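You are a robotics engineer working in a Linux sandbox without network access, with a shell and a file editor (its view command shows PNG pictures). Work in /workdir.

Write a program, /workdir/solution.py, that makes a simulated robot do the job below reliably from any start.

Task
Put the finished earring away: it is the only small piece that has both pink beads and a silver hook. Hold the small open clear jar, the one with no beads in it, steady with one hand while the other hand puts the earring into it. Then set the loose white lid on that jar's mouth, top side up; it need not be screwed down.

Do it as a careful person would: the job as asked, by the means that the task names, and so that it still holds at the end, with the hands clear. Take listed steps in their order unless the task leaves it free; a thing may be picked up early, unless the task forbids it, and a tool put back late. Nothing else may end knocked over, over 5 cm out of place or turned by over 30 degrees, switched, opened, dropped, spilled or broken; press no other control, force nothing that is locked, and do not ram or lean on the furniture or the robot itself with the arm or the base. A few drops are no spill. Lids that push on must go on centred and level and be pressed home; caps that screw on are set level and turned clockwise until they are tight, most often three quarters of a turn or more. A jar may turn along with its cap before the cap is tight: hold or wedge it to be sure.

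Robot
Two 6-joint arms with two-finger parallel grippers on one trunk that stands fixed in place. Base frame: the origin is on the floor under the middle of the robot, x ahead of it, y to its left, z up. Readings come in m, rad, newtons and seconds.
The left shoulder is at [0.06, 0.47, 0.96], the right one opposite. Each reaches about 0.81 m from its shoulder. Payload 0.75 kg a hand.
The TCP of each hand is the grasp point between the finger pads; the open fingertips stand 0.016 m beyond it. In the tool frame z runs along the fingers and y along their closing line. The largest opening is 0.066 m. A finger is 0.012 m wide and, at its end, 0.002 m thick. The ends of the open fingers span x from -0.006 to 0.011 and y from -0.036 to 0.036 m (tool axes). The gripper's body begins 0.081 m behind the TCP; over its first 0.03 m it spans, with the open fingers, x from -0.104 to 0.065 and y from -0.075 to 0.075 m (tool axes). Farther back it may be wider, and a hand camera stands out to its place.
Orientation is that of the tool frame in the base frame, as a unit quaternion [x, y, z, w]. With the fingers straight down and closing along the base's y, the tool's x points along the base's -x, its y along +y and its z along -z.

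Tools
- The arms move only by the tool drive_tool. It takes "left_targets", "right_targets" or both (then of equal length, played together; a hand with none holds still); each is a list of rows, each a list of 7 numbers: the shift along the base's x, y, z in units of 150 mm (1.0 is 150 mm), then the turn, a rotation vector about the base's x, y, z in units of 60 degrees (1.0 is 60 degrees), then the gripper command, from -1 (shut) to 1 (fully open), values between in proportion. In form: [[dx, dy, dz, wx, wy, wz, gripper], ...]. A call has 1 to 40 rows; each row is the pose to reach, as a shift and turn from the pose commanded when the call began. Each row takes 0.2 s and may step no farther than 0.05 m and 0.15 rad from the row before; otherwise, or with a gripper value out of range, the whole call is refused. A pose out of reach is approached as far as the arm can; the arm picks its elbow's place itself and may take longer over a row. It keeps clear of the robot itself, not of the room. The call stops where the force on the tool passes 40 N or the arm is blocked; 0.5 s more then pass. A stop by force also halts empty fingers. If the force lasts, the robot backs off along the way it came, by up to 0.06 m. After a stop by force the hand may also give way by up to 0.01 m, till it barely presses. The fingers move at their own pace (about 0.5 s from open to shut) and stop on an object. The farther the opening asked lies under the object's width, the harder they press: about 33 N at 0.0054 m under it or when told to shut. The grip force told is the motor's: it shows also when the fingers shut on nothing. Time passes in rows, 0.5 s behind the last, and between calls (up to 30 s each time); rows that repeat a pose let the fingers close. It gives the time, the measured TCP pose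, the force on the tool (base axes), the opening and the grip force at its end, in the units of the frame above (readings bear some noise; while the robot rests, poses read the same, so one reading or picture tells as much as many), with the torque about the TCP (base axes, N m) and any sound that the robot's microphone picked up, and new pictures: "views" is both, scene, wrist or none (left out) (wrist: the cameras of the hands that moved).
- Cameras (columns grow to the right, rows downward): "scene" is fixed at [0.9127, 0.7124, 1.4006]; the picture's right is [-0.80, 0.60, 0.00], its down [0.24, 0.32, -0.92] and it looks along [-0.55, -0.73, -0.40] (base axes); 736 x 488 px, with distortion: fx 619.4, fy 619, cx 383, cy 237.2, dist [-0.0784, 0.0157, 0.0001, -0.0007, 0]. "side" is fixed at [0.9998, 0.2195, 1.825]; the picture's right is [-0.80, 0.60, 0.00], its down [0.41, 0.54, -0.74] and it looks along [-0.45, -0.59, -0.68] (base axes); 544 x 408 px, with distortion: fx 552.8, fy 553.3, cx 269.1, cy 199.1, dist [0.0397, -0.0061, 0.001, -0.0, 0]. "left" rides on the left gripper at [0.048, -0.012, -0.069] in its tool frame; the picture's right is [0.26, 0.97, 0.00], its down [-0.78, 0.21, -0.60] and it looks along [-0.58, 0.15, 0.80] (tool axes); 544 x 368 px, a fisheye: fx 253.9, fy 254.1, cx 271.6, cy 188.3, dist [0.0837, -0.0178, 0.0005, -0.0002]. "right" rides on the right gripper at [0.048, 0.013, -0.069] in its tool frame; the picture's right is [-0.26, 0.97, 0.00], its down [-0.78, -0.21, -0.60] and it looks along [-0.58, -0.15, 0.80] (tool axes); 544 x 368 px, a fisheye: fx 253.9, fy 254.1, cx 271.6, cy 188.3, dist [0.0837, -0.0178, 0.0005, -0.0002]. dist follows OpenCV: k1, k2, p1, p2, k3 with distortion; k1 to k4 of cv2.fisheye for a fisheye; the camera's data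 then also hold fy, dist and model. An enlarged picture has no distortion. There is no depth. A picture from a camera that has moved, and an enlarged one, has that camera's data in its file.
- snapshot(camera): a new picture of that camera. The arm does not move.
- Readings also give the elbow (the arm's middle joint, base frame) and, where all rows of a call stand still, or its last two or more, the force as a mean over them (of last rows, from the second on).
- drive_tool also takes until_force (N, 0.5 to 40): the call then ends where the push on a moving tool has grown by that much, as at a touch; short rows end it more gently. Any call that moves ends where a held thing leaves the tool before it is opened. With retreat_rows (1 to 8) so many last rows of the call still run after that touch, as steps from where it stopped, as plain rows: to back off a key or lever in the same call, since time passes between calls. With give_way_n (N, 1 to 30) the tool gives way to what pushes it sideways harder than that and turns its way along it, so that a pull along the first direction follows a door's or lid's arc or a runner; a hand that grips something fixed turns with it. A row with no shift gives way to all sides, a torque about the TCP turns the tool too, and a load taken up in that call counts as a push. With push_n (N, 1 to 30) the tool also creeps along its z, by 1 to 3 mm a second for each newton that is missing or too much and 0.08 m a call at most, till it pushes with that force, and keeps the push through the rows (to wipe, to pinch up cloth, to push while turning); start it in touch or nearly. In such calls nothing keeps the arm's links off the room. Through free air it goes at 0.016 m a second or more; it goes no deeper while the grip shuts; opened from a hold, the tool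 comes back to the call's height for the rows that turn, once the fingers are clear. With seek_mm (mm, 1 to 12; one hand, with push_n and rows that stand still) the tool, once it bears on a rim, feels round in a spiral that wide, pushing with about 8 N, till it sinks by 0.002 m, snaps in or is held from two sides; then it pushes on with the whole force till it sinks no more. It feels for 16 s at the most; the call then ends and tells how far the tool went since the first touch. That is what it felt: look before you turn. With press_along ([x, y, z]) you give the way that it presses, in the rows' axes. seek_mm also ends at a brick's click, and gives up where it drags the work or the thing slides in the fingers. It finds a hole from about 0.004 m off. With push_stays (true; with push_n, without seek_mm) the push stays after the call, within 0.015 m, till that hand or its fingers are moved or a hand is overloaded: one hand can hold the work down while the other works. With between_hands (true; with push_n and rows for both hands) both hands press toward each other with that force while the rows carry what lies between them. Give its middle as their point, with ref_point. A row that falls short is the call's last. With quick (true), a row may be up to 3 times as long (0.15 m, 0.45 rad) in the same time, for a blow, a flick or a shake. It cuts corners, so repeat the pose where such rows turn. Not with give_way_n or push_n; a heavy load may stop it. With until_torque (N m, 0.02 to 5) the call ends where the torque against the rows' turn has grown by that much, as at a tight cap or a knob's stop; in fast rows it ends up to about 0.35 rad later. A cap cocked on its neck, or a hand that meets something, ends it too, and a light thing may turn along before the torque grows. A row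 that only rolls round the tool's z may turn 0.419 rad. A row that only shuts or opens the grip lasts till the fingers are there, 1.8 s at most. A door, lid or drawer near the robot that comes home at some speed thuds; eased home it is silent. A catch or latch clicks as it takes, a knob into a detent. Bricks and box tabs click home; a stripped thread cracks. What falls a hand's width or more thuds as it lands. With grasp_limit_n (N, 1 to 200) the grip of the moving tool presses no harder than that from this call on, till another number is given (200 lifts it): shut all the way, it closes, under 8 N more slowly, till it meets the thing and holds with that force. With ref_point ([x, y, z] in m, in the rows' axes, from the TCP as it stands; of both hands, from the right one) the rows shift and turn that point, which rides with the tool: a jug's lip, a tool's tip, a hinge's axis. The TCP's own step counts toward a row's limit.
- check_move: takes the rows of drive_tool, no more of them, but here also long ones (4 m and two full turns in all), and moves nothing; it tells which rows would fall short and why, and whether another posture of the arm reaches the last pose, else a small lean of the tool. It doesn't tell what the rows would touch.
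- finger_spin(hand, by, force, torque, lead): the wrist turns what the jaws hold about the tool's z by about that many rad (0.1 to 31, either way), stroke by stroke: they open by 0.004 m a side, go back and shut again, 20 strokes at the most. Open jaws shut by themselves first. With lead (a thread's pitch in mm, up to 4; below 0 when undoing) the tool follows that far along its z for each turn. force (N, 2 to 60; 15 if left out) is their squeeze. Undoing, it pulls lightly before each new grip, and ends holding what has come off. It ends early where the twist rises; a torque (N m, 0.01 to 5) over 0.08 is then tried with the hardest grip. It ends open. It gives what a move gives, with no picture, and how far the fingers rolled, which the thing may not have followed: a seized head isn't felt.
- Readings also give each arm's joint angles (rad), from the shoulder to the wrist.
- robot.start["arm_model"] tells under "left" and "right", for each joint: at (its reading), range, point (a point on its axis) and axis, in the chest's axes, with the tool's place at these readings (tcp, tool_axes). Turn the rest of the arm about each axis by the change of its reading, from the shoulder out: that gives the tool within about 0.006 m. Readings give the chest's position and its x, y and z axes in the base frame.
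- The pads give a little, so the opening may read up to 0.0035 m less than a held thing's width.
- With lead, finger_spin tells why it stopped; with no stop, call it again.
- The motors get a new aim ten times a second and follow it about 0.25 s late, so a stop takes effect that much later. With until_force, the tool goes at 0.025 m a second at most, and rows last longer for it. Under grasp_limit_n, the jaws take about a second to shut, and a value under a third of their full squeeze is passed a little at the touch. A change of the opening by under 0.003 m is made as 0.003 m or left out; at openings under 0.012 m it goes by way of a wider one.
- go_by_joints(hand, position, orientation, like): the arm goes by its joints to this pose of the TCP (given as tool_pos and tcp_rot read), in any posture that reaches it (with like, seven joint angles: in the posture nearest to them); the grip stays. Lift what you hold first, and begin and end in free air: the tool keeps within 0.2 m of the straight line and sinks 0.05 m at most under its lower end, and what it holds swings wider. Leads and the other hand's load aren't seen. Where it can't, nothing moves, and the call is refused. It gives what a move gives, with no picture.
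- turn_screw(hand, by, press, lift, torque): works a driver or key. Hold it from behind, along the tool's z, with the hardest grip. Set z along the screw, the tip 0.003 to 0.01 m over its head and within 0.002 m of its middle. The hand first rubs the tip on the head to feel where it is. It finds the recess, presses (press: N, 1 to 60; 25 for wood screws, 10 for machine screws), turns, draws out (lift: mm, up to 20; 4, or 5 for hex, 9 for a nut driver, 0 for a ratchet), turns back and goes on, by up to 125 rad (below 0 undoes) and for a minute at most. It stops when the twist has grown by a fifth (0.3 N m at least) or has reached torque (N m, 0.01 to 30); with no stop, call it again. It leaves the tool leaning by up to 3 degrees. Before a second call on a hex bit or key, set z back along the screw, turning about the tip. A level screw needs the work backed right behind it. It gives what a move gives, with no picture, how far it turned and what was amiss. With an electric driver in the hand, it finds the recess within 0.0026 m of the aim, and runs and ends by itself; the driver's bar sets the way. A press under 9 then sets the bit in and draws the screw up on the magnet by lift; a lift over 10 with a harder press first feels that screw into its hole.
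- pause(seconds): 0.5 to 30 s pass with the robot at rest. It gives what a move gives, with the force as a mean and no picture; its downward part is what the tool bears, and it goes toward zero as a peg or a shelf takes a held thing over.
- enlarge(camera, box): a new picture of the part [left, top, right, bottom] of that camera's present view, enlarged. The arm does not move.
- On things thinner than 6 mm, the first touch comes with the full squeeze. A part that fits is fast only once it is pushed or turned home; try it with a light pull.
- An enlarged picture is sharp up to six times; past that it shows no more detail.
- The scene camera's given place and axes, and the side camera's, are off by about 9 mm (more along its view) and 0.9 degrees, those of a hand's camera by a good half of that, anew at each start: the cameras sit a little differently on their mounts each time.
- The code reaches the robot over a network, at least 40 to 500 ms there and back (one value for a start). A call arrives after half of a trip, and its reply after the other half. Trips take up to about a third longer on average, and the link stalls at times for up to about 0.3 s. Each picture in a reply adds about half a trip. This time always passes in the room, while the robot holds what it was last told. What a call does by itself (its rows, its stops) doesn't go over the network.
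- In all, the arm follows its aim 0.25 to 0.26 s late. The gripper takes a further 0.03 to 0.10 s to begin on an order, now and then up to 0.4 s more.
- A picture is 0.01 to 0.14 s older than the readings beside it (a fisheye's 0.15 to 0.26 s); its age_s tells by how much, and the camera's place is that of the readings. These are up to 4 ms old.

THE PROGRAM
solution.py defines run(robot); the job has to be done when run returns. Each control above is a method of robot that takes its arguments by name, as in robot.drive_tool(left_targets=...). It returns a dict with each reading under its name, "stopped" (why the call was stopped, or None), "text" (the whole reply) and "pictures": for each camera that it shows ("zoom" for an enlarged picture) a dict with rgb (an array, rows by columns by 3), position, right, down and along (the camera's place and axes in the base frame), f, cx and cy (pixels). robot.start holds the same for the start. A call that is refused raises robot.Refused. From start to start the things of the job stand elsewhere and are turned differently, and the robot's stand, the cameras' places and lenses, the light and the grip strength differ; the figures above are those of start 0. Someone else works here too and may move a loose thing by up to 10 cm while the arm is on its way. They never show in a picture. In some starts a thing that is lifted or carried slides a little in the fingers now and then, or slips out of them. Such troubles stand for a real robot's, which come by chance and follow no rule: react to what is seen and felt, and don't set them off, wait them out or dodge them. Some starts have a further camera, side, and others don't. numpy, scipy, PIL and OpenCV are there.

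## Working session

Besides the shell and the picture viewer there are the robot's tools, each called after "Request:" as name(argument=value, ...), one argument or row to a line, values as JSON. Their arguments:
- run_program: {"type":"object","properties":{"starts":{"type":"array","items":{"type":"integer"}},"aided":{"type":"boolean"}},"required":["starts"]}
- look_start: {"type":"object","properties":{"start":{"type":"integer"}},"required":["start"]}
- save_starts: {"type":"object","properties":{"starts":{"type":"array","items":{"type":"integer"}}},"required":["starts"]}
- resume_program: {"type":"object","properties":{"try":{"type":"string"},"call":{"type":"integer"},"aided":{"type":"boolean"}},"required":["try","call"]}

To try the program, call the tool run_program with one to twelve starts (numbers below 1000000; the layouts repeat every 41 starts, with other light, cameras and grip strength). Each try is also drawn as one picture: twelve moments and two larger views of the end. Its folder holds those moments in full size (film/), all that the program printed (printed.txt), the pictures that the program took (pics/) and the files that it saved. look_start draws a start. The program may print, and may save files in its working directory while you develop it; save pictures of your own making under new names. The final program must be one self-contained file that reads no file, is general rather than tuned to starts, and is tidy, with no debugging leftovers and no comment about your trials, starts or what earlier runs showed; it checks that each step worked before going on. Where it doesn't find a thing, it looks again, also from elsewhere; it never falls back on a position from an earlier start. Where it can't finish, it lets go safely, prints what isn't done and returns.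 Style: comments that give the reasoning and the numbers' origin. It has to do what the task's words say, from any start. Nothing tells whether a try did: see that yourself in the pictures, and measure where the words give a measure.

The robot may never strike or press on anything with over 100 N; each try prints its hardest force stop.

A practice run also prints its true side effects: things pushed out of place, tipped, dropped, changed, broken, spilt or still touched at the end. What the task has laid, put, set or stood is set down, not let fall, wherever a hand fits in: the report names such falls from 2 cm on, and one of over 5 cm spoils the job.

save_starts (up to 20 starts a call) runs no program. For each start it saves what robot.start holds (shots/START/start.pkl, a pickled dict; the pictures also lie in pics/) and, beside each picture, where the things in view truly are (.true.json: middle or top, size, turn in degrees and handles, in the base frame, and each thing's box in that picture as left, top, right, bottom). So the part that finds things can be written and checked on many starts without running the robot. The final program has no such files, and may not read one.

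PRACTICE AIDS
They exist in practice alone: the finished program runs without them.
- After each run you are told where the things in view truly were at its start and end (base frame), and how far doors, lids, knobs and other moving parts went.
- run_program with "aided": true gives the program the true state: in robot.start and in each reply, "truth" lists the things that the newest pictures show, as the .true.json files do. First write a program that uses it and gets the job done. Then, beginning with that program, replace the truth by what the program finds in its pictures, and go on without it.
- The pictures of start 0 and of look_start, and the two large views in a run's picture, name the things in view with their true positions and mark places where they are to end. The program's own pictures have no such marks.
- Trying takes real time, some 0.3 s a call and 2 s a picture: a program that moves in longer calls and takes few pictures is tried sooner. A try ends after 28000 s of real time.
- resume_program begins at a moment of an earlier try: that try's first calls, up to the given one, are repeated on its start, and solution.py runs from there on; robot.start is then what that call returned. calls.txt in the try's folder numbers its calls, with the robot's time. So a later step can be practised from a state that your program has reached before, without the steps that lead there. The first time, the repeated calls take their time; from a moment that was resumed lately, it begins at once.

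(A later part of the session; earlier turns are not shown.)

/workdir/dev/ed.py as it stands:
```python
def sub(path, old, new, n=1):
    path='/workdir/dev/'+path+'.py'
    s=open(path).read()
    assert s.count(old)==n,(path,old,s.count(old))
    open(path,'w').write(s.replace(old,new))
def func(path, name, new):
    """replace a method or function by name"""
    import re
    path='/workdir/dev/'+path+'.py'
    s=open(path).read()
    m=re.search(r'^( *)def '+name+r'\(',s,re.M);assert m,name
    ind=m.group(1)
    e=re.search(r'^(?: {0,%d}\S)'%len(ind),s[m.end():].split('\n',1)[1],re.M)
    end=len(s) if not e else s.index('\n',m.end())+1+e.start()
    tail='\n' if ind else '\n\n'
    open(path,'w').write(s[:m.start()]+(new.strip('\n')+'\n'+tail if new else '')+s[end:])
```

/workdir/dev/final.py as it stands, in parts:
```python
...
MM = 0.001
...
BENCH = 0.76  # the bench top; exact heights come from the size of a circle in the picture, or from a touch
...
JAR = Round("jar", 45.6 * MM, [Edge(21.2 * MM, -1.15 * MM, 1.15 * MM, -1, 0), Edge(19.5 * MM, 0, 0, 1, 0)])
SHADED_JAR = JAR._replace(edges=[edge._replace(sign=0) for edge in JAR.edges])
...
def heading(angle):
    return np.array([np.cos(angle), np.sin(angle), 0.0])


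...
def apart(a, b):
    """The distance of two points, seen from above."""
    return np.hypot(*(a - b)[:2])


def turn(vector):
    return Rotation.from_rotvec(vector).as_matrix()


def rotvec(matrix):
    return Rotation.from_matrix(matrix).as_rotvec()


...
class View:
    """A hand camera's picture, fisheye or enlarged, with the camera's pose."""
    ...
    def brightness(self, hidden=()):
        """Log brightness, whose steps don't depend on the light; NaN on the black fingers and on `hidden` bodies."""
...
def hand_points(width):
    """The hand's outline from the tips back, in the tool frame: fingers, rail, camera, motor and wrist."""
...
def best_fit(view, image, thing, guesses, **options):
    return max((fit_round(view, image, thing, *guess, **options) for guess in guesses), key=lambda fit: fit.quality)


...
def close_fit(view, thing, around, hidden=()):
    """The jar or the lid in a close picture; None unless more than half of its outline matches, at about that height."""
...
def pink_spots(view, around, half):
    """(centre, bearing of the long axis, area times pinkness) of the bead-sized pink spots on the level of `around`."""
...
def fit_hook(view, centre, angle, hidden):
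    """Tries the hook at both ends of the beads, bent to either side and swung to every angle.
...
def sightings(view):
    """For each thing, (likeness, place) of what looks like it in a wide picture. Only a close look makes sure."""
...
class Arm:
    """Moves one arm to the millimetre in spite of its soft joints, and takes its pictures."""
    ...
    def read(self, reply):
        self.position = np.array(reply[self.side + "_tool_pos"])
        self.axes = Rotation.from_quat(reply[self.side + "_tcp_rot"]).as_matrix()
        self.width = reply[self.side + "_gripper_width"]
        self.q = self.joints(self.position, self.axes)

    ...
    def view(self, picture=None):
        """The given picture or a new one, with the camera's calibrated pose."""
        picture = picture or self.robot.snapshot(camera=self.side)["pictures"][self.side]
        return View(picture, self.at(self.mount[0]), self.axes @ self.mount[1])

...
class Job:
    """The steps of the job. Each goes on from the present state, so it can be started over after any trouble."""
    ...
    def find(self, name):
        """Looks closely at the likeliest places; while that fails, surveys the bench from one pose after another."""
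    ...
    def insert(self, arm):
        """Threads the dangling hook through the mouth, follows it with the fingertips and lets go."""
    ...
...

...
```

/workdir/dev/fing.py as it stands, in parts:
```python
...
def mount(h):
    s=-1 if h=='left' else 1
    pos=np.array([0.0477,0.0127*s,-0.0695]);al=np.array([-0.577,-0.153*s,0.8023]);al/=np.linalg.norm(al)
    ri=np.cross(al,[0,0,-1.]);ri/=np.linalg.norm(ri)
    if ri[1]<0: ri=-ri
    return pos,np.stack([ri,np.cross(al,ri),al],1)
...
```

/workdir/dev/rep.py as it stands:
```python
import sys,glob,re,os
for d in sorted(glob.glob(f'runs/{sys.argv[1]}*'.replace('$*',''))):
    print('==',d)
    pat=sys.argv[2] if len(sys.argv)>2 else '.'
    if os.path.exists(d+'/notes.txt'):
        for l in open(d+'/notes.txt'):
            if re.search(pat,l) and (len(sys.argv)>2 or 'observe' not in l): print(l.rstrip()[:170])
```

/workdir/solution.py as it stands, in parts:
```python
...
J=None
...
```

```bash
        """The pink that the holding hand sees through the wall, in the jar's lowest 14 mm."""
        layer = holder.at(holder.grasp.point) - (JAR.height - 14 * MM) * UP
        return pink_amount(holder.view(), cylinder(layer, UP, 23 * MM, 16 * MM))

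    def earring_in_jar(self):
        """True if the earring has been taken to the jar and is seen in it."""
        if self.empty_pink is None or self.holding("earring"):
            return False
        holder = self.holding("jar")
        if holder:
            self.park(self.other(holder))
            if self.pink_in_jar(holder) - self.empty_pink > 1.5 * MM ** 2:  # a third of the earring's
                return True
            self.let_go_of_jar()
        # The jar's label can hide the beads from the side, so a look from above decides.
        self.find("jar")
        arm = self.nearest(self.place["jar"])
        for look in LOOKS:
            self.hover(arm, self.place["jar"], *look)
            fit = self.measure_round(arm, JAR, self.place["jar"])
            floor = fit.centre - (JAR.height - 5 * MM) * fit.axis
            spots = pink_spots(arm.close_view(floor, 0.04), floor, 0.035)
            if any(apart(centre, floor) < 21 * MM for centre, *_ in spots):
                return True
        return False

    def stow_earring(self):
        if self.earring_in_jar():
            return
        if "earring" not in self.place:
            self.find("earring")
        if not self.lifter:
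            self.bring_jar()
        arm = self.holding("earring") or self.lifter or self.nearest(self.place["earring"])
        holder = self.other(arm)
        if not self.lifter and apart(holder.shoulder, self.place["jar"]) > SHARED + 0.04:
            if arm.load:
                self.set_down(arm)
            self.grip_jar(arm, *BY_RING)
            self.lifter = arm
        if arm.load == "jar":
            self.hand_over_jar(arm, BY_FOOT)
        if not arm.load:
            self.pick_earring(arm)
        if self.lifter:
            self.carry_jar(holder, MEETING)
        else:
            self.make_room(holder, self.place["jar"])
            self.grip_jar(holder, *BY_BODY)
        self.empty_pink = self.pink_in_jar(holder)
        self.insert(arm)
        if not self.earring_in_jar():
            raise Trouble("the earring is not seen in the jar")

    # ---- The lid

    def lid_picks(self, arm, lean):
        """(cost, axes) of the grips round the lid, with the hand leant that far."""
        lid, outline = self.place["lid"], hand_points(0.06)
        posts = self.posts("jar") if apart(lid, self.place["jar"]) > 0.02 else []
        options = []
        for facing in range(0, 360, 10):
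            axes = stance(facing * DEG, lean)
            position = lid - 6 * MM * UP - axes @ TIPS
            cost = arm.strain(position, axes, 0.09, 0.35) + 0.15 * arm.twist(position, axes)
            options.append((cost + 3 * shortfall(clearance(position + outline @ axes.T, posts), 0.02, 0.003), axes))
        return options

    def lid_settings(self, arm, lean):
        """(cost, axes, side) of the poses at the jar. The lid is low on that side, in line with the arm's sweep."""
        ring = self.place["jar"]
        outward = level(ring - arm.shoulder)
        options = []
        for facing, side in product(range(0, 360, 10), (1, -1)):
            axes = turn(-side * TILT * outward) @ stance(facing * DEG, lean)
            position = ring + 12 * MM * UP + 0.01 * outward - axes @ TIPS
            cost = arm.strain(position, axes, 0.07, 0.35) + 0.15 * arm.twist(position, axes)
            options.append((cost + abs(axes[:, 1] @ outward), axes, side))  # a finger, not friction, takes the catch
        return options

    def pick_lid(self):
        """Takes the lid by its wall. A lean of about 28 degrees lets the camera see the jar's ring under it."""
        self.find("lid")
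        arm, lean = best([(cheapest(self.lid_picks(arm, lean))[0] + 2 * cheapest(self.lid_settings(arm, lean))[0]
                           + ((lean / DEG - 28) / 20) ** 2, arm, lean)
                          for arm, lean in product(self.arms, np.arange(20, 55, 5) * DEG)])
        planned, = best(self.lid_picks(arm, lean))
        lid, corner = self.place["lid"], TIPS + [TIP_HALF, 0, 0]  # the leant fingertips' lowest point
        on_bench = lid[2] < BENCH + 0.04  # else it lies askew on the jar, and its tilt is its own
        self.make_room(arm, lid)
        arm.opening = 0.062
        self.travel(arm, np.r_[lid[:2], max(CARRY, lid[2] + 0.06)] - planned @ corner, planned)
        arm.line(arm.vantage(lid, planned, corner, 0.055), planned)
        for height in (0.025, -0.005):
            fit = self.measure_round(arm, LID, lid)
            lid = plumb(fit, arm.at(corner)) if on_bench else fit.centre
            if height > 0:
                axes = turn(np.cross(UP, fit.axis)) @ planned
            target = lid + 3 * MM * level(axes[:, 0])  # puts the pads' middle on the lid's widest part
            arm.place(corner, target + height * UP, axes, 2 * MM)
        # The pads should cover the whole of the low wall.
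        if on_bench:
            arm.touch_down(corner, target - 0.02 * UP, axes, 3 * MM)
        else:
            arm.nudge(corner, target - 11 * MM * UP, 1.5 * MM)
        top = arm.axes.T @ (lid - arm.position) * [1, 0, 1]  # the closing fingers centre it
        arm.take("lid", 12, Grasp(top, arm.axes.T @ fit.axis, lean=lean))  # 12 N: firm, and no strain on a thin lid
        self.rise(arm)
        return arm

    def measure_held_lid(self, arm):
        """Renews the grasp from a picture, as the lid may have slid. The pads keep it centred between them."""
        top, axis = arm.at(arm.grasp.point), arm.axes @ arm.grasp.axis
        view = arm.close_view(top, 0.04)
        image = view.brightness()
        fits = [fit_round(view, image, SHADED_LID, top + arm.axes @ shift, axis, 0.1, arm.axes[:, 1])
                for shift in np.array([[0, 0, 0], [4, 0, 0], [-4, 0, 0], [0, 0, 4], [0, 0, -4]]) * MM]
        fit = max(fits, key=lambda fit: fit.quality - np.linalg.norm(fit.centre - top) / 0.03)
        if fit.quality < 0.5:
            self.set_down(arm)
            raise Trouble("the lid has shifted in the fingers")
        arm.grasp = arm.grasp._replace(point=arm.axes.T @ (fit.centre - arm.position), axis=arm.axes.T @ fit.axis)

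    @staticmethod
    def held_lid(arm):
        """The held lid as a body that hides part of the picture, a millimetre larger all round."""
        top, axis, *_ = arm.grasp
        return cylinder(arm.at(top + MM * axis), arm.axes @ axis, 23.5 * MM, LID.height + 2 * MM)

    def align_lid(self, arm, ring, axes, side):
        """Turns the hand until the camera shows the lid tilted by TILT against the jar, from close over it.

        Gives the jar's ring and axis, the way to the lid's low side, and the hand's axes.
        """
        for count in range(7):
            self.measure_held_lid(arm)
            top, axis, *_ = arm.grasp
            radius = 0.04 if (arm.at(top) - ring)[2] < 0.075 else 0.055
            fit = self.measure_round(arm, JAR, ring, radius, [self.held_lid(arm)])
            ring, low = plumb(fit, arm.at(top)), side * heading(arm.q[0] + np.pi / 2)
            twist = np.cross(arm.axes @ axis, unit(fit.axis + np.tan(TILT) * low))
            # The fits' own scatter is a degree or two, so the demand eases with each look.
            if np.linalg.norm(twist) < (2 + 0.7 * count) * DEG and 0.05 < (arm.at(top) - ring)[2] < 0.068:
                return ring, fit.axis, low, axes
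            axes = turn(twist) @ arm.axes
            arm.place(top, arm.vantage(ring, axes, top, 0.059) + axes @ top, axes, 3 * MM)
        raise Trouble("the lid does not line up with the jar")

    def find_ring_under(self, arm, guess, upright, low):
        """The jar's ring under the held lid, or None if too little of it matches."""
        view = arm.close_view(guess, 0.045)
        frame = MM * np.array([low, np.cross(UP, low), upright])
        guesses = [(guess + shift @ frame, upright) for shift in product(range(-6, 7, 3), (-1.5, 1.5), (-2, 1, 4))]
        fit = best_fit(view, view.brightness([self.held_lid(arm)]), SHADED_JAR, guesses, tilt_doubt=0.005, pinned=upright)
        return fit.centre if fit.quality >= 0.55 * min(fit.seen / 0.6, 1) else None

    def set_lid(self, arm):
        """Hooks the lid over the neck and lets it go. Gives the jar's ring and axis.

        The lid's mouth is barely wider than the neck, less than the hand can aim. So it starts 5 mm to its low side and
        sweeps 6 mm past the middle: the low wall catches the neck and takes the light jar along, centred under it.
        """
        cost, axes, side = cheapest(self.lid_settings(arm, arm.grasp.lean))
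        if cost > 3:
            self.set_down(arm)
            raise Trouble("the jar is out of this hand's reach")
        ring, height = self.place["jar"], NECK - 0.5 * MM  # for the middle of the lid's mouth
        self.make_room(arm, ring)
        self.travel(arm, arm.vantage(ring, axes, arm.grasp.point, 0.09), axes)
        for _ in range(3):
            ring, upright, low, axes = self.align_lid(arm, ring, axes, side)
            top, axis, *_ = arm.grasp
            start = ring + height * UP + LID.height * unit(UP + np.tan(TILT) * low) + 5 * MM * low
            arm.place(top, start + 5 * MM * UP, axes, 2 * MM)
            arm.nudge(top, start)
            arm.sweep(top, -side * (11 * MM + (arm.at(top) - start) @ low))
            mouth = arm.at(top - LID.height * axis)
            under = mouth - (mouth - ring)[2] * upright
            seen = self.find_ring_under(arm, under, upright, low)
            ring = np.r_[mouth[:2], ring[2]]
            if seen is None or apart(under, seen) < 3.5 * MM:  # from that near it falls home, and check_lid follows
                arm.release(0.06)
                return ring, upright
            # A lid that has passed over the neck was too high; one that has pushed the jar ahead was too low.
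            behind = (under - seen) @ low
            ring, height = ring - behind * low, height + np.sign(behind) * 1.5 * MM
            arm.line(arm.position + 0.02 * UP)
            arm.place(top, arm.vantage(ring, axes, top, 0.059) + axes @ top, axes, 3 * MM)
        raise Trouble("the lid does not catch on the neck")

    def check_lid(self, arm, ring, upright):
        """A lid that rests with one edge on the neck's rim lies 3 mm too high or more, and tilts by about 8 degrees."""
        self.place["jar"], self.place["lid"] = ring, ring + SEAT * UP
        arm.line(arm.position + 0.04 * UP)
        seat = self.place["lid"] + 0.04 * (UP - upright)  # where the camera, with the hand's own tilt, will see it
        view = arm.close_view(seat, 0.045)
        tilts = 0.2 * np.array([[0, 0, 0], [1, 0, 0], [-1, 0, 0], [0, 1, 0], [0, -1, 0]])
        guesses = [(seat + height * UP, turn(tilt) @ upright) for height in (0, 4 * MM) for tilt in tilts]
        fit = best_fit(view, view.brightness(), SHADED_LID, guesses, tilt_doubt=0.2, search=3.5 * MM)
        if fit.quality < 0.5 or (fit.centre - seat) @ upright > 2.2 * MM or fit.axis @ upright < np.cos(7 * DEG):
            raise Trouble("the lid is not seated")

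    def close_jar(self):
        self.let_go_of_jar()
        if self.holding("lid") or "jar" not in self.place:
            self.bring_jar()
        arm = self.holding("lid") or self.pick_lid()
        self.check_lid(arm, *self.set_lid(arm))

    # ---- Troubles

    def note_loss(self, arm):
        """Fingers that have closed further have lost their load. The search for it begins under them."""
        name, tips = arm.load, arm.at(TIPS)
        if name and arm.width < 0.7 * WIDTHS[name][0]:
            arm.load = None
            self.place[name] = np.r_[tips[:2], BENCH + {"jar": JAR.height, "lid": LID.height, "earring": BEAD}[name]]
            if name == "lid" and "jar" in self.place and apart(tips, self.place["jar"]) < 0.05:
                self.place[name] = self.place["jar"] + SEAT * UP

    def retreat(self):
        """Takes the hands up and away from the jar, but keeps hold of a jar that is in the air or still to be checked."""
        for arm in sorted(self.arms, key=lambda arm: arm.load == "jar"):
            with suppress(*self.troubles):
                arm.rest()
                self.note_loss(arm)
                if arm.load == "jar" and not self.lifter and (self.empty_pink is None or self.holding("earring")):
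                    self.make_room(arm, arm.position)
                    self.back_off(arm)
                self.rise(arm)
        if not self.holding("jar"):
            self.lifter = None

    def attempt(self, step):
        """True if the step works within six tries; a fruitless search of the whole bench counts for three."""
        tries = 6
        while tries > 0:
            try:
                step()
                return True
            except self.troubles as trouble:
                print(f"{step.__name__}: {trouble}")
                tries -= 3 if isinstance(trouble, NotFound) else 1
                self.retreat()
        return False

    def clear_away(self):
        """Sets down whatever is still held, and takes both hands clear."""
        for name in ("earring", "lid"):
            if self.holding(name):
                self.set_down(self.holding(name))
        self.let_go_of_jar()
        for arm in self.arms:
            self.park(arm)


def run(robot):
    job = Job(robot)
    with suppress(*job.troubles):
        job.find("lid")  # so that the hands keep clear of it; it is looked for again when it is needed
    if not job.attempt(job.stow_earring):
        print("Not done: the earring is not in the jar, and the lid is not on.")
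    elif not job.attempt(job.close_jar):
        print("Not done: the earring is in the jar, but the lid is not seated on it.")
    if not job.attempt(job.clear_away):
        print("Not done: the hands are not clear.")
EOF
awk 'length>120{print FILENAME": "FNR": "length}' dev/final.py; wc -l dev/final.py; python -c "import ast;ast.parse(open('dev/final.py').read())"; python -m pyflakes dev/final.py 2>&1 | head
```

```text
dev/final.py: 265: 121
dev/final.py: 411: 121
dev/final.py: 516: 121
dev/final.py: 560: 121
dev/final.py: 1121: 121
dev/final.py: 1288: 122
dev/final.py: 1356: 122
1400 dev/final.py
python3.13: No module named pyflakes
```

```bash
cd /workdir && cat > dev/p1.py <<'E'
import sys; sys.path.insert(0,'dev')
from ed import sub
F='final'
sub(F,'''    axes = tool_axes.T @ Rotation.from_matrix(np.transpose([picture[k] for k in ("right", "down", "along")])).as_matrix()
''','''    axes = tool_axes.T @ turn(rotvec(np.transpose([picture[key] for key in ("right", "down", "along")])))
''')
sub(F,'"""The jar or the lid in a close picture; None unless more than half of its outline matches, at about that height."""',
 '"""The jar or the lid in a close picture; None unless over half of its outline matches, at about that height."""')
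sub(F,'''    earrings = [(np.exp(-abs(np.log(amount / (5.3 * MM ** 2)))) / sum(apart(centre, p) < 0.1 for p, *_ in spots), centre)
                for centre, _, amount in spots if amount > 2 * MM ** 2]
''','''    earrings = [(np.exp(-abs(np.log(amount / (5.3 * MM ** 2)))) / sum(apart(place, p) < 0.1 for p, *_ in spots), place)
                for place, _, amount in spots if amount > 2 * MM ** 2]
''')
sub(F,'''"""With the elbow up: the arm's bearing, the upper arm's rise, the elbow's bend; the wrist's roll, bend, roll."""''',
 '''"""Elbow up: the arm's bearing, the upper arm's rise, the elbow's bend; the wrist's roll, bend and roll."""''')
sub(F,'''hook = loop + 4.5 * MM * tail  # hanging, the hook's tail stands out 14 mm to one side, its bow 5 mm to the other''',
 '''hook = loop + 4.5 * MM * tail  # as it hangs, its tail stands out 14 mm to one side, its bow 5 mm to the other''')
sub(F,'''        fit = best_fit(view, view.brightness([self.held_lid(arm)]), SHADED_JAR, guesses, tilt_doubt=0.005, pinned=upright)
''','''        image = view.brightness([self.held_lid(arm)])
        fit = best_fit(view, image, SHADED_JAR, guesses, tilt_doubt=0.005, pinned=upright)
''')
sub(F,'''"""Takes the hands up and away from the jar, but keeps hold of a jar that is in the air or still to be checked."""''',
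 '''"""Takes the hands up and away, but keeps hold of a jar that is in the air or still to be checked."""''')
sub(F,'Grasp = namedtuple("Grasp", "point axis across lean"','Grasp = namedtuple("Grasp", "point axis tail lean"')
sub(F,'''            # Only the open jar shows both edges of its ring, at that size and height. The readings run about 4 mm high.
            if fit and fit.quality > 0.62 and abs(fit.centre[2] - BENCH - JAR.height - 4 * MM) < 0.018:''',
'''            # Only the open jar shows both edges of its ring at that size and height, give or take the arm's sag.
            if fit and fit.quality > 0.62 and -0.014 < fit.centre[2] - BENCH - JAR.height < 0.022:''')
sub(F,'# the two arms disagree by up to 2 cm, so this hand measures for itself','# each arm has its own error, so this hand measures the jar for itself')
sub(F,'''    profile = (0.048, 0.08), (0.065, 0.09), (0.065, 0.12), (-0.055, 0.095), (-0.075, 0.104), (-0.093, 0.113), \\
        (-0.104, 0.133)  # the body's stated bounds, with its shape taken from pictures
''','''    profile = [(0.048, 0.08), (0.065, 0.09), (0.065, 0.12),  # the body's stated bounds, its shape as in pictures
               (-0.055, 0.095), (-0.075, 0.104), (-0.093, 0.113), (-0.104, 0.133)]
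''')
E
python dev/p1.py; awk 'length>120{print FILENAME": "FNR": "length}' dev/final.py
cat > dev/t_same.py <<'E'
import sys; sys.path.insert(0,'dev')
import job, final, pickle, glob, numpy as np
job.note=lambda *a:None
for d in sorted(glob.glob('runs/043_*'))[:3]:
    for r in pickle.load(open(d+'/rec.pkl','rb')):
        st=r['stack'];a=job.View(r['picture'],r['position'],r['axes']);b=final.View(r['picture'],r['position'],r['axes'])
        if st[0] in('spot','__init__','find'):
            A,B=job.sightings(a),final.sightings(b)
            print(st[0],[(len(A[k]),len(B[k]),max([abs(x[0]-y[0])+np.abs(x[1]-y[1]).max() for x,y in zip(A[k],B[k])],default=0)<1e-4) for k in A])
        elif st[1]=='measure_round' and st[2] in('grip_jar','insert','pick_lid'):
            n='lid' if st[2]=='pick_lid' else 'jar';g=r['place'][n]
            A,B=job.close_fit(a,getattr(job,n.upper()),g),final.close_fit(b,getattr(final,n.upper()),g)
            print(st[2],np.abs(A.centre-B.centre).max()<1e-5,abs(A.quality-B.quality)<1e-3)
        elif st[1]=='measure_earring' and 'earring' in r['place']:
            g=r['place']['earring'];A,B=job.pink_spots(a,g,0.035),final.pink_spots(b,g,0.035)
            print('ear',[np.allclose(job.fit_hook(a,*x[:2]),final.fit_hook(b,*y[:2],())) for x,y in zip(A,B)])
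s=pickle.load(open('shots/3/start.pkl','rb'))
class R: start=s
for h in('left','right'):
    a,b=job.Arm(R,h),final.Arm(R,h);print(np.abs(a.mount[0]-b.mount[0]).max(),np.abs(a.mount[1]-b.mount[1]).max())
print(np.abs(job.hand_points(.05)-final.hand_points(.05)).max())
E
python dev/t_same.py | sort | uniq -c
```

```text
      1 __init__ [(0, 0, True), (1, 1, np.True_), (1, 1, np.True_)]
      1 __init__ [(0, 0, True), (1, 1, np.True_), (3, 3, np.True_)]
      1 __init__ [(1, 1, np.True_), (1, 1, np.True_), (1, 1, np.True_)]
      1 __init__ [(1, 1, np.True_), (1, 1, np.True_), (10, 10, np.True_)]
      1 __init__ [(1, 1, np.True_), (1, 1, np.True_), (2, 2, np.True_)]
      1 __init__ [(1, 1, np.True_), (1, 1, np.True_), (3, 3, np.True_)]
     12 ear [True]
      6 grip_jar True True
      4 insert True True
      4 pick_lid True True
      1 spot [(0, 0, True), (1, 1, np.True_), (10, 10, np.True_)]
      1 spot [(1, 1, np.True_), (0, 0, True), (11, 11, np.True_)]
      1 spot [(1, 1, np.True_), (0, 0, True), (15, 15, np.True_)]
      1 spot [(1, 1, np.True_), (0, 0, True), (7, 7, np.True_)]
      1 spot [(1, 1, np.True_), (0, 0, True), (9, 9, np.True_)]
      1 spot [(1, 1, np.True_), (1, 1, np.True_), (12, 12, np.True_)]
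      1 spot [(1, 1, np.True_), (1, 1, np.True_), (2, 2, np.True_)]
      1 spot [(1, 1, np.True_), (1, 1, np.True_), (6, 6, np.True_)]
      1 spot [(1, 1, np.True_), (2, 2, np.True_), (2, 2, np.True_)]
      1 spot [(1, 1, np.True_), (2, 2, np.True_), (4, 4, np.True_)]
      1 spot [(1, 1, np.True_), (2, 2, np.True_), (7, 7, np.True_)]
      1 spot [(1, 1, np.True_), (2, 2, np.True_), (9, 9, np.True_)]
      1 spot [(1, 1, np.True_), (3, 3, np.True_), (3, 3, np.True_)]
      1 spot [(2, 2, np.True_), (2, 2, np.True_), (12, 12, np.True_)]Traceback (most recent call last):
  File "/workdir/dev/t_same.py", line 13, in <module>
    print(st[2],np.abs(A.centre-B.centre).max()<1e-5,abs(A.quality-B.quality)<1e-3)
                       ^^^^^^^^
AttributeError: 'NoneType' object has no attribute 'centre'
```

```bash
cd /workdir && cat > dev/wrap2.py <<'E'
import sys; sys.path.insert(0,'/workdir/dev')
import final as F, pickle, inspect, numpy as np
np.set_printoptions(suppress=True,linewidth=200)
REC=[];T={};J=None;LAST={}
MODE=open('/workdir/dev/mode').read().strip()
def fmt(x):
    if isinstance(x,np.ndarray): return 'M' if x.ndim>1 else np.round(x*1000,1)
    if isinstance(x,(float,np.floating)): return round(float(x),3)
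    if isinstance(x,F.Arm): return x.side
    if isinstance(x,F.Round): return x.name
    if isinstance(x,(tuple,list)): return '('+' '.join(str(fmt(y)) for y in x)+')'
    return x
def note(*a):
    with open('notes.txt','a') as f: print(*map(fmt,a),file=f)
def stack(n=5): return [f.function for f in inspect.stack(0)[2:14] if f.function not in('logged','view_','drive_')][:n]
def log(owner,name,args=True):
    f=getattr(owner,name)
    def logged(*a,**k):
        try: r=f(*a,**k)
        except Exception as e:
            note(' x',name,repr(e));raise
        note(' '+name,'<'+stack()[0],*([x for x in a if isinstance(x,(F.Arm,F.Round,str))]),'->',r);return r
    logged.__name__=name
    setattr(owner,name,logged)
for n in ('measure_round','measure_earring','confirm','earring_in_jar','set_down','hand_over_jar','find_ring_under','stow_earring','close_jar','clear_away'): log(F.Job,n)
for n in ('best_fit','close_fit'): log(F,n)
log(F.Arm,'touch_down')
_take=F.Arm.take
def take(self,name,force,grasp):
    try: _take(self,name,force,grasp)
    finally: note('take',self.side,name,self.width,grasp)
F.Arm.take=take
_held=F.Job.measure_held_lid
def measure_held_lid(self,arm):
    _held(self,arm);note(' in hand',arm.grasp)
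F.Job.measure_held_lid=measure_held_lid
_pink=F.Job.pink_in_jar
def pink_in_jar(self,h):
    r=_pink(self,h);note(' pink',r*1e6);return r
F.Job.pink_in_jar=pink_in_jar
_check=F.Job.check_lid
def check_lid(self,arm,ring,upright):
    note(' seat at',ring+F.SEAT*F.UP+0.04*(F.UP-upright),upright);_check(self,arm,ring,upright)
F.Job.check_lid=check_lid
_view=F.Arm.view
def view_(self,picture=None):
    st=stack(4)
    if picture is self.first_picture and st[0]=='close_view': return _view(self,picture)
    picture=picture or self.robot.snapshot(camera=self.side)['pictures'][self.side]
    v=_view(self,picture)
    REC.append(dict(picture=picture,position=v.position,axes=v.axes,tool=(self.position,self.axes),width=self.width,side=self.side,stack=st,place=dict(J.place) if J else {},truth=dict(T),extra=dict(grasp=tuple(self.grasp or ()))))
    if 'jar lid' in T and 'spare bead jar' in T and ('find_ring_under' in st or 'check_lid' in st):
        d=T['jar lid']-T['spare bead jar'];l=F.heading(self.q[0])
        note('   true lid-jar (rad,tan,z)',np.array([d@l,d@np.cross(F.UP,l),d[2]]),'jar',T['spare bead jar'])
    return v
F.Arm.view=view_
_init=F.Job.__init__
def __init__(self,robot):
    global J
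    _init(self,robot);J=self
F.Job.__init__=__init__
class Spy:
    def __init__(s,r): s.r=r
    def __getattr__(s,n):
        a=getattr(s.r,n)
        if n not in ('snapshot','enlarge','drive_tool'): return a
        def f(**k):
            rep=a(**k);LAST['r']=rep
            for t in rep.get('truth',[]): T[t['name']]=np.array(t['centre'])
            return rep
        return f
_drive=F.Arm.drive
def drive_(self,poses,**o):
    try: _drive(self,poses,**o)
    finally:
        st=stack();r=LAST['r'];oth='left' if self.side=='right' else 'right'
        with open('drive.txt','a') as f: print(round(r['t'],1),self.side[0],'/'.join(x[:9] for x in st if x not in('follow','attempt','run')),np.round(self.position*1000,1),'aim',np.round((self.aim[0]-self.position)*1000).astype(int),'q',np.round(self.q,2),'F',r[self.side+'_force'],r[oth+'_force'],'w',self.width,'STOP' if r['stopped'] else '',file=f)
F.Arm.drive=drive_
_retreat=F.Job.retreat
def retreat(self):
    note('!! retreat',sys.exc_info()[1]);_retreat(self)
F.Job.retreat=retreat
def run(robot):
    if MODE=='lid': F.Job.stow_earring=lambda self: self.find('jar')
    try: F.run(Spy(robot))
    finally: pickle.dump(REC,open('rec.pkl','wb'))
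E
cp dev/wrap2.py solution.py; cat dev/mode
```

```text
full
```

```bash
cd /workdir && sed -i 's/print(st\[2\],np.abs(A.centre-B.centre).max()<1e-5,abs(A.quality-B.quality)<1e-3)/print(st[2],(A is None and B is None) or (np.abs(A.centre-B.centre).max()<1e-5,abs(A.quality-B.quality)<1e-3))/; s/\[:3\]:/[2:3]:/' dev/t_same.py && python dev/t_same.py | grep -v -e '^spot' -e '^__' | sort | uniq -c
```

```text
      1 1.2648174174678672e-11 1.4682854931891143e-10
      1 3.469446951953614e-18
      1 9.042259996316915e-12 1.2579304264903612e-10
      4 ear [True]
      4 grip_jar (np.True_, np.True_)
      1 grip_jar True
      2 insert (np.True_, np.True_)
      2 pick_lid (np.True_, np.True_)
```

Request:
run_program(
  starts=[35,10,41,3],
  aided=true,
)

```text
start 35: the program ran to its end; ended at 241 s after 112 calls; force stops 0; side effects: none; picture: runs/044_start35/film.png
truly, at the start (base frame, m): spare bead jar middle [0.36, 0.063, 0.789], turned -59.0 degrees; bead earring middle [0.419, -0.114, 0.761], turned 159.0 degrees; jar lid middle [0.43, 0.07, 0.766], turned -90.0 degrees; bead drop middle [0.422, -0.098, 0.763], turned to -60.6 degrees (shut -125.0, open 125.0); round-nose pliers handle middle [0.532, -0.155, 0.766], turned to -0.0 degrees (shut 0.0, open 15.0); round-nose pliers middle [0.557, -0.152, 0.766], turned -90.0 degrees; sorting dish middle [0.58, 0.28, 0.772], turned -90.0 degrees; ear hook middle [0.621, -0.031, 0.761], turned 9.0 degrees; ear hook middle [0.62, -0.031, 0.761], turned -166.0 degrees; ear hook middle [0.62, -0.005, 0.761], turned -92.0 degrees; ear hook middle [0.621, 0.0, 0.761], turned -5.0 degrees; bead link middle [0.622, 0.013, 0.763], turned 66.0 degrees; sorting dish middle [0.6, -0.3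, 0.772], turned -90.0 degrees; kitchen scale tare button middle [0.524, 0.515, 0.779], slid to -0.0 (shut 0.0, open 0.002); sorting dish middle [0.66, 0.37, 0.772], turned -90.0 degrees
truly, at the end (base frame, m): spare bead jar middle [0.358, 0.064, 0.789], turned -58.0 degrees; bead earring middle [0.353, 0.066, 0.766], turned -104.0 degrees; jar lid middle [0.358, 0.064, 0.818], turned -43.0 degrees; kitchen scale tare button middle [0.524, 0.515, 0.779], slid to -0.0 (shut 0.0, open 0.002); sorting dish middle [0.58, 0.28, 0.772], turned -90.0 degrees; sorting dish middle [0.6, -0.3, 0.772], turned -90.0 degrees; brass bangle middle [0.62, -0.47, 0.762], turned -90.0 degrees; sponge middle [0.58, -0.58, 0.776]; round-nose pliers handle middle [0.532, -0.155, 0.766], turned to -0.0 degrees (shut 0.0, open 15.0); bead drop middle [0.346, 0.069, 0.767], turned to -125.0 degrees (shut -125.0, open 125.0); steel bangle middle [0.65, -0.385, 0.762], turned -90.0 degrees; round-nose pliers middle [0.557, -0.152, 0.766], turned -90.0 degrees; sorting dish middle [0.66, 0.37, 0.772], turned -90.0 degrees; kitchen scale middle [0.61, 0.57, 0.769], turned -90.0 degrees
truly, parts that move: bead drop turns from -125 (shut) to 125 (open) degrees: -60.6 at the start, -125 to -13.4 on the way, -125 at the end; round-nose pliers handle turns from 0 (shut) to 15 (open) degrees: -0 at the start, -0 to -0 on the way, -0 at the end; kitchen scale tare button slides from 0 (shut) to 2 (open) mm: -0 at the start, -0 to -0 on the way, -0 at the end; flat-nose pliers handle turns from 0 (shut) to 24 (open) degrees: -0 at the start, -0 to -0 on the way, -0 at the end

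start 10: the program ran to its end; ended at 261 s after 122 calls; force stops 0; side effects: none; picture: runs/044_start10/film.png
truly, at the start (base frame, m): spare bead jar middle [0.451, -0.116, 0.789], turned -101.0 degrees; jar lid middle [0.48, 0.12, 0.766], turned -90.0 degrees; bead drop middle [0.513, -0.215, 0.763], turned to -60.6 degrees (shut -125.0, open 125.0); round-nose pliers handle middle [0.582, -0.105, 0.766], turned to -0.0 degrees (shut 0.0, open 15.0); round-nose pliers middle [0.607, -0.102, 0.766], turned -90.0 degrees; sorting dish middle [0.65, -0.25, 0.772], turned -90.0 degrees; ear hook middle [0.655, 0.076, 0.761], turned -29.0 degrees; ear hook middle [0.643, 0.155, 0.761], turned -35.0 degrees; ear hook middle [0.671, 0.019, 0.761], turned 9.0 degrees; ear hook middle [0.671, 0.05, 0.761], turned -5.0 degrees; ear hook middle [0.67, 0.045, 0.761], turned -92.0 degrees; bead link middle [0.672, 0.063, 0.763], turned 66.0 degrees; ear hook middle [0.67, 0.019, 0.761], turned -166.0 degrees; ear hook middle [0.683, 0.137, 0.761], turned -151.0 degrees
truly, at the end (base frame, m): spare bead jar middle [0.491, -0.066, 0.789], turned -102.0 degrees; bead earring middle [0.489, -0.071, 0.765], turned 119.0 degrees; jar lid middle [0.491, -0.066, 0.818], turned -23.0 degrees; kitchen scale tare button middle [0.574, 0.565, 0.779], slid to -0.0 (shut 0.0, open 0.002); sorting dish middle [0.63, 0.33, 0.772], turned -90.0 degrees; sponge middle [0.63, -0.53, 0.776]; brass bangle middle [0.67, -0.42, 0.762], turned -90.0 degrees; sorting dish middle [0.65, -0.25, 0.772], turned -90.0 degrees; head pin middle [0.618, 0.214, 0.761], turned 160.0 degrees; bead drop middle [0.483, -0.076, 0.767], turned to -123.0 degrees (shut -125.0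, open 125.0)
truly, parts that move: bead drop turns from -125 (shut) to 125 (open) degrees: -60.6 at the start, -125 to -10.3 on the way, -123 at the end; round-nose pliers handle turns from 0 (shut) to 15 (open) degrees: -0 at the start, -0 to -0 on the way, -0 at the end; kitchen scale tare button slides from 0 (shut) to 2 (open) mm: -0 at the start, -0 to -0 on the way, -0 at the end

start 41: the program ran to its end; ended at 315 s after 135 calls; force stops 0; side effects: none; picture: runs/044_start41/film.png
truly, at the start (base frame, m): spare bead jar middle [0.465, -0.595, 0.789], turned -135.0 degrees; jar lid middle [0.637, -0.537, 0.766], turned -135.0 degrees
truly, at the end (base frame, m): spare bead jar middle [0.468, -0.591, 0.789], turned -133.0 degrees; bead earring middle [0.463, -0.587, 0.765], turned 57.0 degrees; jar lid middle [0.468, -0.591, 0.818], turned -144.0 degrees; bead drop middle [0.455, -0.583, 0.767], turned to -121.7 degrees (shut -125.0, open 125.0)
truly, parts that move: round-nose pliers handle turns from 0 (shut) to 15 (open) degrees: -0 at the start, -0 to -0 on the way, -0 at the end; flat-nose pliers handle turns from 0 (shut) to 24 (open) degrees: -0 at the start, -0 to -0 on the way, -0 at the end; bead drop turns from -125 (shut) to 125 (open) degrees: -60.6 at the start, -125 to -13.5 on the way, -121.7 at the end

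start 3: the program ran to its end; ended at 235 s after 98 calls; force stops 0; side effects: none; picture: runs/044_start3/film.png
truly, at the start (base frame, m): spare bead jar middle [0.442, -0.079, 0.789], turned 125.0 degrees; bead earring middle [0.407, -0.15, 0.761], turned 1.0 degrees; jar lid middle [0.38, 0.12, 0.766], turned -90.0 degrees; bead drop middle [0.41, -0.166, 0.763], turned to -60.6 degrees (shut -125.0, open 125.0); ear hook middle [0.542, 0.155, 0.761], turned -35.0 degrees; ear hook middle [0.555, 0.076, 0.761], turned -29.0 degrees; sorting dish middle [0.55, -0.25, 0.772], turned -90.0 degrees; bead link middle [0.572, 0.063, 0.763], turned 66.0 degrees; ear hook middle [0.57, 0.045, 0.761], turned -92.0 degrees; round-nose pliers handle middle [0.482, -0.105, 0.766], turned to -0.0 degrees (shut 0.0, open 15.0); ear hook middle [0.571, 0.02, 0.761], turned 9.0 degrees; ear hook middle [0.57, 0.019, 0.761], turned -166.0 degrees; round-nose pliers middle [0.507, -0.101, 0.766], turned -90.0 degrees; ear hook middle [0.587, 0.141, 0.761], turned -1.0 degrees; steel bangle middle [0.6, -0.335, 0.762], turned -90.0 degrees; bead link middle [0.631, 0.096, 0.763], turned 101.0 degrees
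truly, at the end (base frame, m): spare bead jar middle [0.449, -0.083, 0.789], turned 126.0 degrees; bead earring middle [0.444, -0.088, 0.765], turned 113.0 degrees; jar lid middle [0.449, -0.083, 0.818], turned -101.0 degrees; sorting dish middle [0.53, 0.33, 0.772], turned -90.0 degrees; sponge middle [0.53, -0.53, 0.776]; brass bangle middle [0.57, -0.42, 0.762], turned -90.0 degrees; sorting dish middle [0.55, -0.25, 0.772], turned -90.0 degrees; head pin middle [0.535, 0.216, 0.761], turned 178.0 degrees; sorting dish middle [0.61, 0.42, 0.772], turned -90.0 degrees; steel bangle middle [0.6, -0.335, 0.762], turned -90.0 degrees; ear hook middle [0.542, 0.155, 0.761], turned -35.0 degrees; kitchen scale middle [0.56, 0.62, 0.769], turned -90.0 degrees; bead drop middle [0.437, -0.092, 0.767], turned to -123.9 degrees (shut -125.0, open 125.0); water jug middle [0.58, -0.675, 0.832], turned -70.0 degrees; faceted bead middle [0.627, 0.261, 0.762], turned -83.0 degrees; kinked eye pin middle [0.579, 0.188, 0.76], turned -10.0 degrees
truly, parts that move: bead drop turns from -125 (shut) to 125 (open) degrees: -60.6 at the start, -124 to -9 on the way, -123.9 at the end; round-nose pliers handle turns from 0 (shut) to 15 (open) degrees: -0 at the start, -0 to -0 on the way, -0 at the end; flat-nose pliers handle turns from 0 (shut) to 24 (open) degrees: -0 at the start, -0 to -0 on the way, -0 at the end; hook eye turns from 0 (shut) to 70 (open) degrees: -0 at the start, -0 to -0 on the way, -0 at the end
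```

```bash
cd /workdir && python dev/rep.py 044 '!!|take|in hand|touch_down|true lid|seat|best_fit <check| x ' | cut -c1-150; cat runs/044_*/printed.txt
```

```text
== runs/044_start10
take right jar 0.044 ([-14.8  -1.   -4.2] None None None)
 touch_down <bring_jar right -> True
 touch_down <pick_earring right -> True
take right earring 0.005 ([ 8.3 -0.3 16.6] [906.  -31.9 422.2] [ -31.7 -999.5   -7.3] None)
take left jar 0.046 ([-15.    0.4  -3.6] None None None)
 touch_down <pick_lid left -> True
take left lid 0.044 ([-1.  -0.  10.1] [-643.2  -11.1 -765.6] None 0.698)
 in hand ([-1.9  0.1  9.6] [-647.    -5.4 -762.4] None 0.698)
 in hand ([-3.5  0.4  9.1] [-696.3  -57.6 -715.4] None 0.698)
 in hand ([-1.4  0.3  9.6] [-648.2    6.2 -761.5] None 0.698)
 in hand ([-1.3  0.1  7.4] [-626.    -7.1 -779.8] None 0.698)
   true lid-jar (rad,tan,z) [-0.1  1.4 35. ] jar [491. -66. 789.]
 seat at [484.8 -63.7 817.6] [ 34.6 -36.8 998.7]
   true lid-jar (rad,tan,z) [ 0.  0. 29.] jar [491. -66. 789.]
 best_fit <check_lid lid -> ([486.1 -63.8 816.4] [-22.7  -0.7 999.7] 0.675 0.945)
== runs/044_start3
 touch_down <pick_earring right -> True
take right earring 0.005 ([ 9.1 -0.1 15.9] [937.8  -9.8 347.1] [  -6.4 -999.9  -10.8] None)
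take left jar 0.046 ([-12.4  -0.   -3.8] None None None)
 touch_down <pick_lid right -> True
take right lid 0.043 ([0.9 0.  6.3] [-510.6   -3.2 -859.8] None 0.524)
 in hand ([2.9 0.1 8.2] [-498.6    4.1 -866.8] None 0.524)
 in hand ([2.9 0.1 8. ] [-501.9    5.2 -864.9] None 0.524)
   true lid-jar (rad,tan,z) [-0.7  0.8 37. ] jar [449. -83. 789.]
 seat at [443.8 -75.1 827.5] [ 35.1 -61.5 997.5]
   true lid-jar (rad,tan,z) [ 0.  0. 29.] jar [449. -83. 789.]
 best_fit <check_lid lid -> ([443.3 -75.1 826.5] [ 35.6 -70.7 996.9] 0.854 0.969)
== runs/044_start35
 touch_down <pick_earring right -> True
 touch_down <pick_earring right -> True
 touch_down <pick_earring right -> True
take right earring 0.005 ([11.1  0.1 13.6] [996.8  13.8  79.1] [  13.9 -999.9    0.4] None)
take left jar 0.045 ([-15.    0.6  -3.9] None None None)
 touch_down <pick_lid left -> True
take left lid 0.044 ([ 1.9 -0.   6.3] [-434.    -6.8 -900.9] None 0.436)
 in hand ([0.7 0.3 7.2] [-426.8    3.  -904.4] None 0.436)
 in hand ([0.6 0.4 7.5] [-426.4   -5.2 -904.5] None 0.436)
   true lid-jar (rad,tan,z) [ 0.7  0.7 36. ] jar [357.  63. 789.]
 seat at [349.9  66.2 816.8] [ 46.5 -53.  997.5]
   true lid-jar (rad,tan,z) [ 0.  0. 29.] jar [358.  64. 789.]
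 best_fit <check_lid lid -> ([353.3  68.7 816.4] [ 38.7 -41.3 998.4] 0.724 1.0)
== runs/044_start41
take right jar 0.041 ([ 4.  -0.4  9. ] None None None)
take left jar 0.046 ([-21.4  -0.1  -8.1] None None None)
 touch_down <pick_earring right -> True
take right earring 0.005 ([11.   0.4 13.6] [995.6  49.2  79.6] [  49.2 -998.8    1.9] None)
take right jar 0.04 ([5.  0.1 9.4] None None None)
 touch_down <set_down right -> True
 touch_down <pick_lid right -> True
take right lid 0.044 ([4.3 0.  4.2] [-348.1    3.5 -937.5] None 0.349)
 in hand ([4.8 0.  5.6] [-327.5   10.1 -944.8] None 0.349)
 in hand ([ 4.8 -0.   5.5] [-329.6   11.7 -944. ] None 0.349)
   true lid-jar (rad,tan,z) [ 0.4 -0.9 36. ] jar [ 468. -590.  789.]
 seat at [ 467.8 -596.2  827.4] [ -9.7 -19.8 999.8]
   true lid-jar (rad,tan,z) [ 0.  0. 29.] jar [ 468. -591.  789.]
 best_fit <check_lid lid -> ([ 468.2 -596.4  827.1] [-77.6  27.1 996.6] 0.612 1.0)
```

```bash
cd /workdir && cp dev/final.py solution.py
```

```text
(no output)
```

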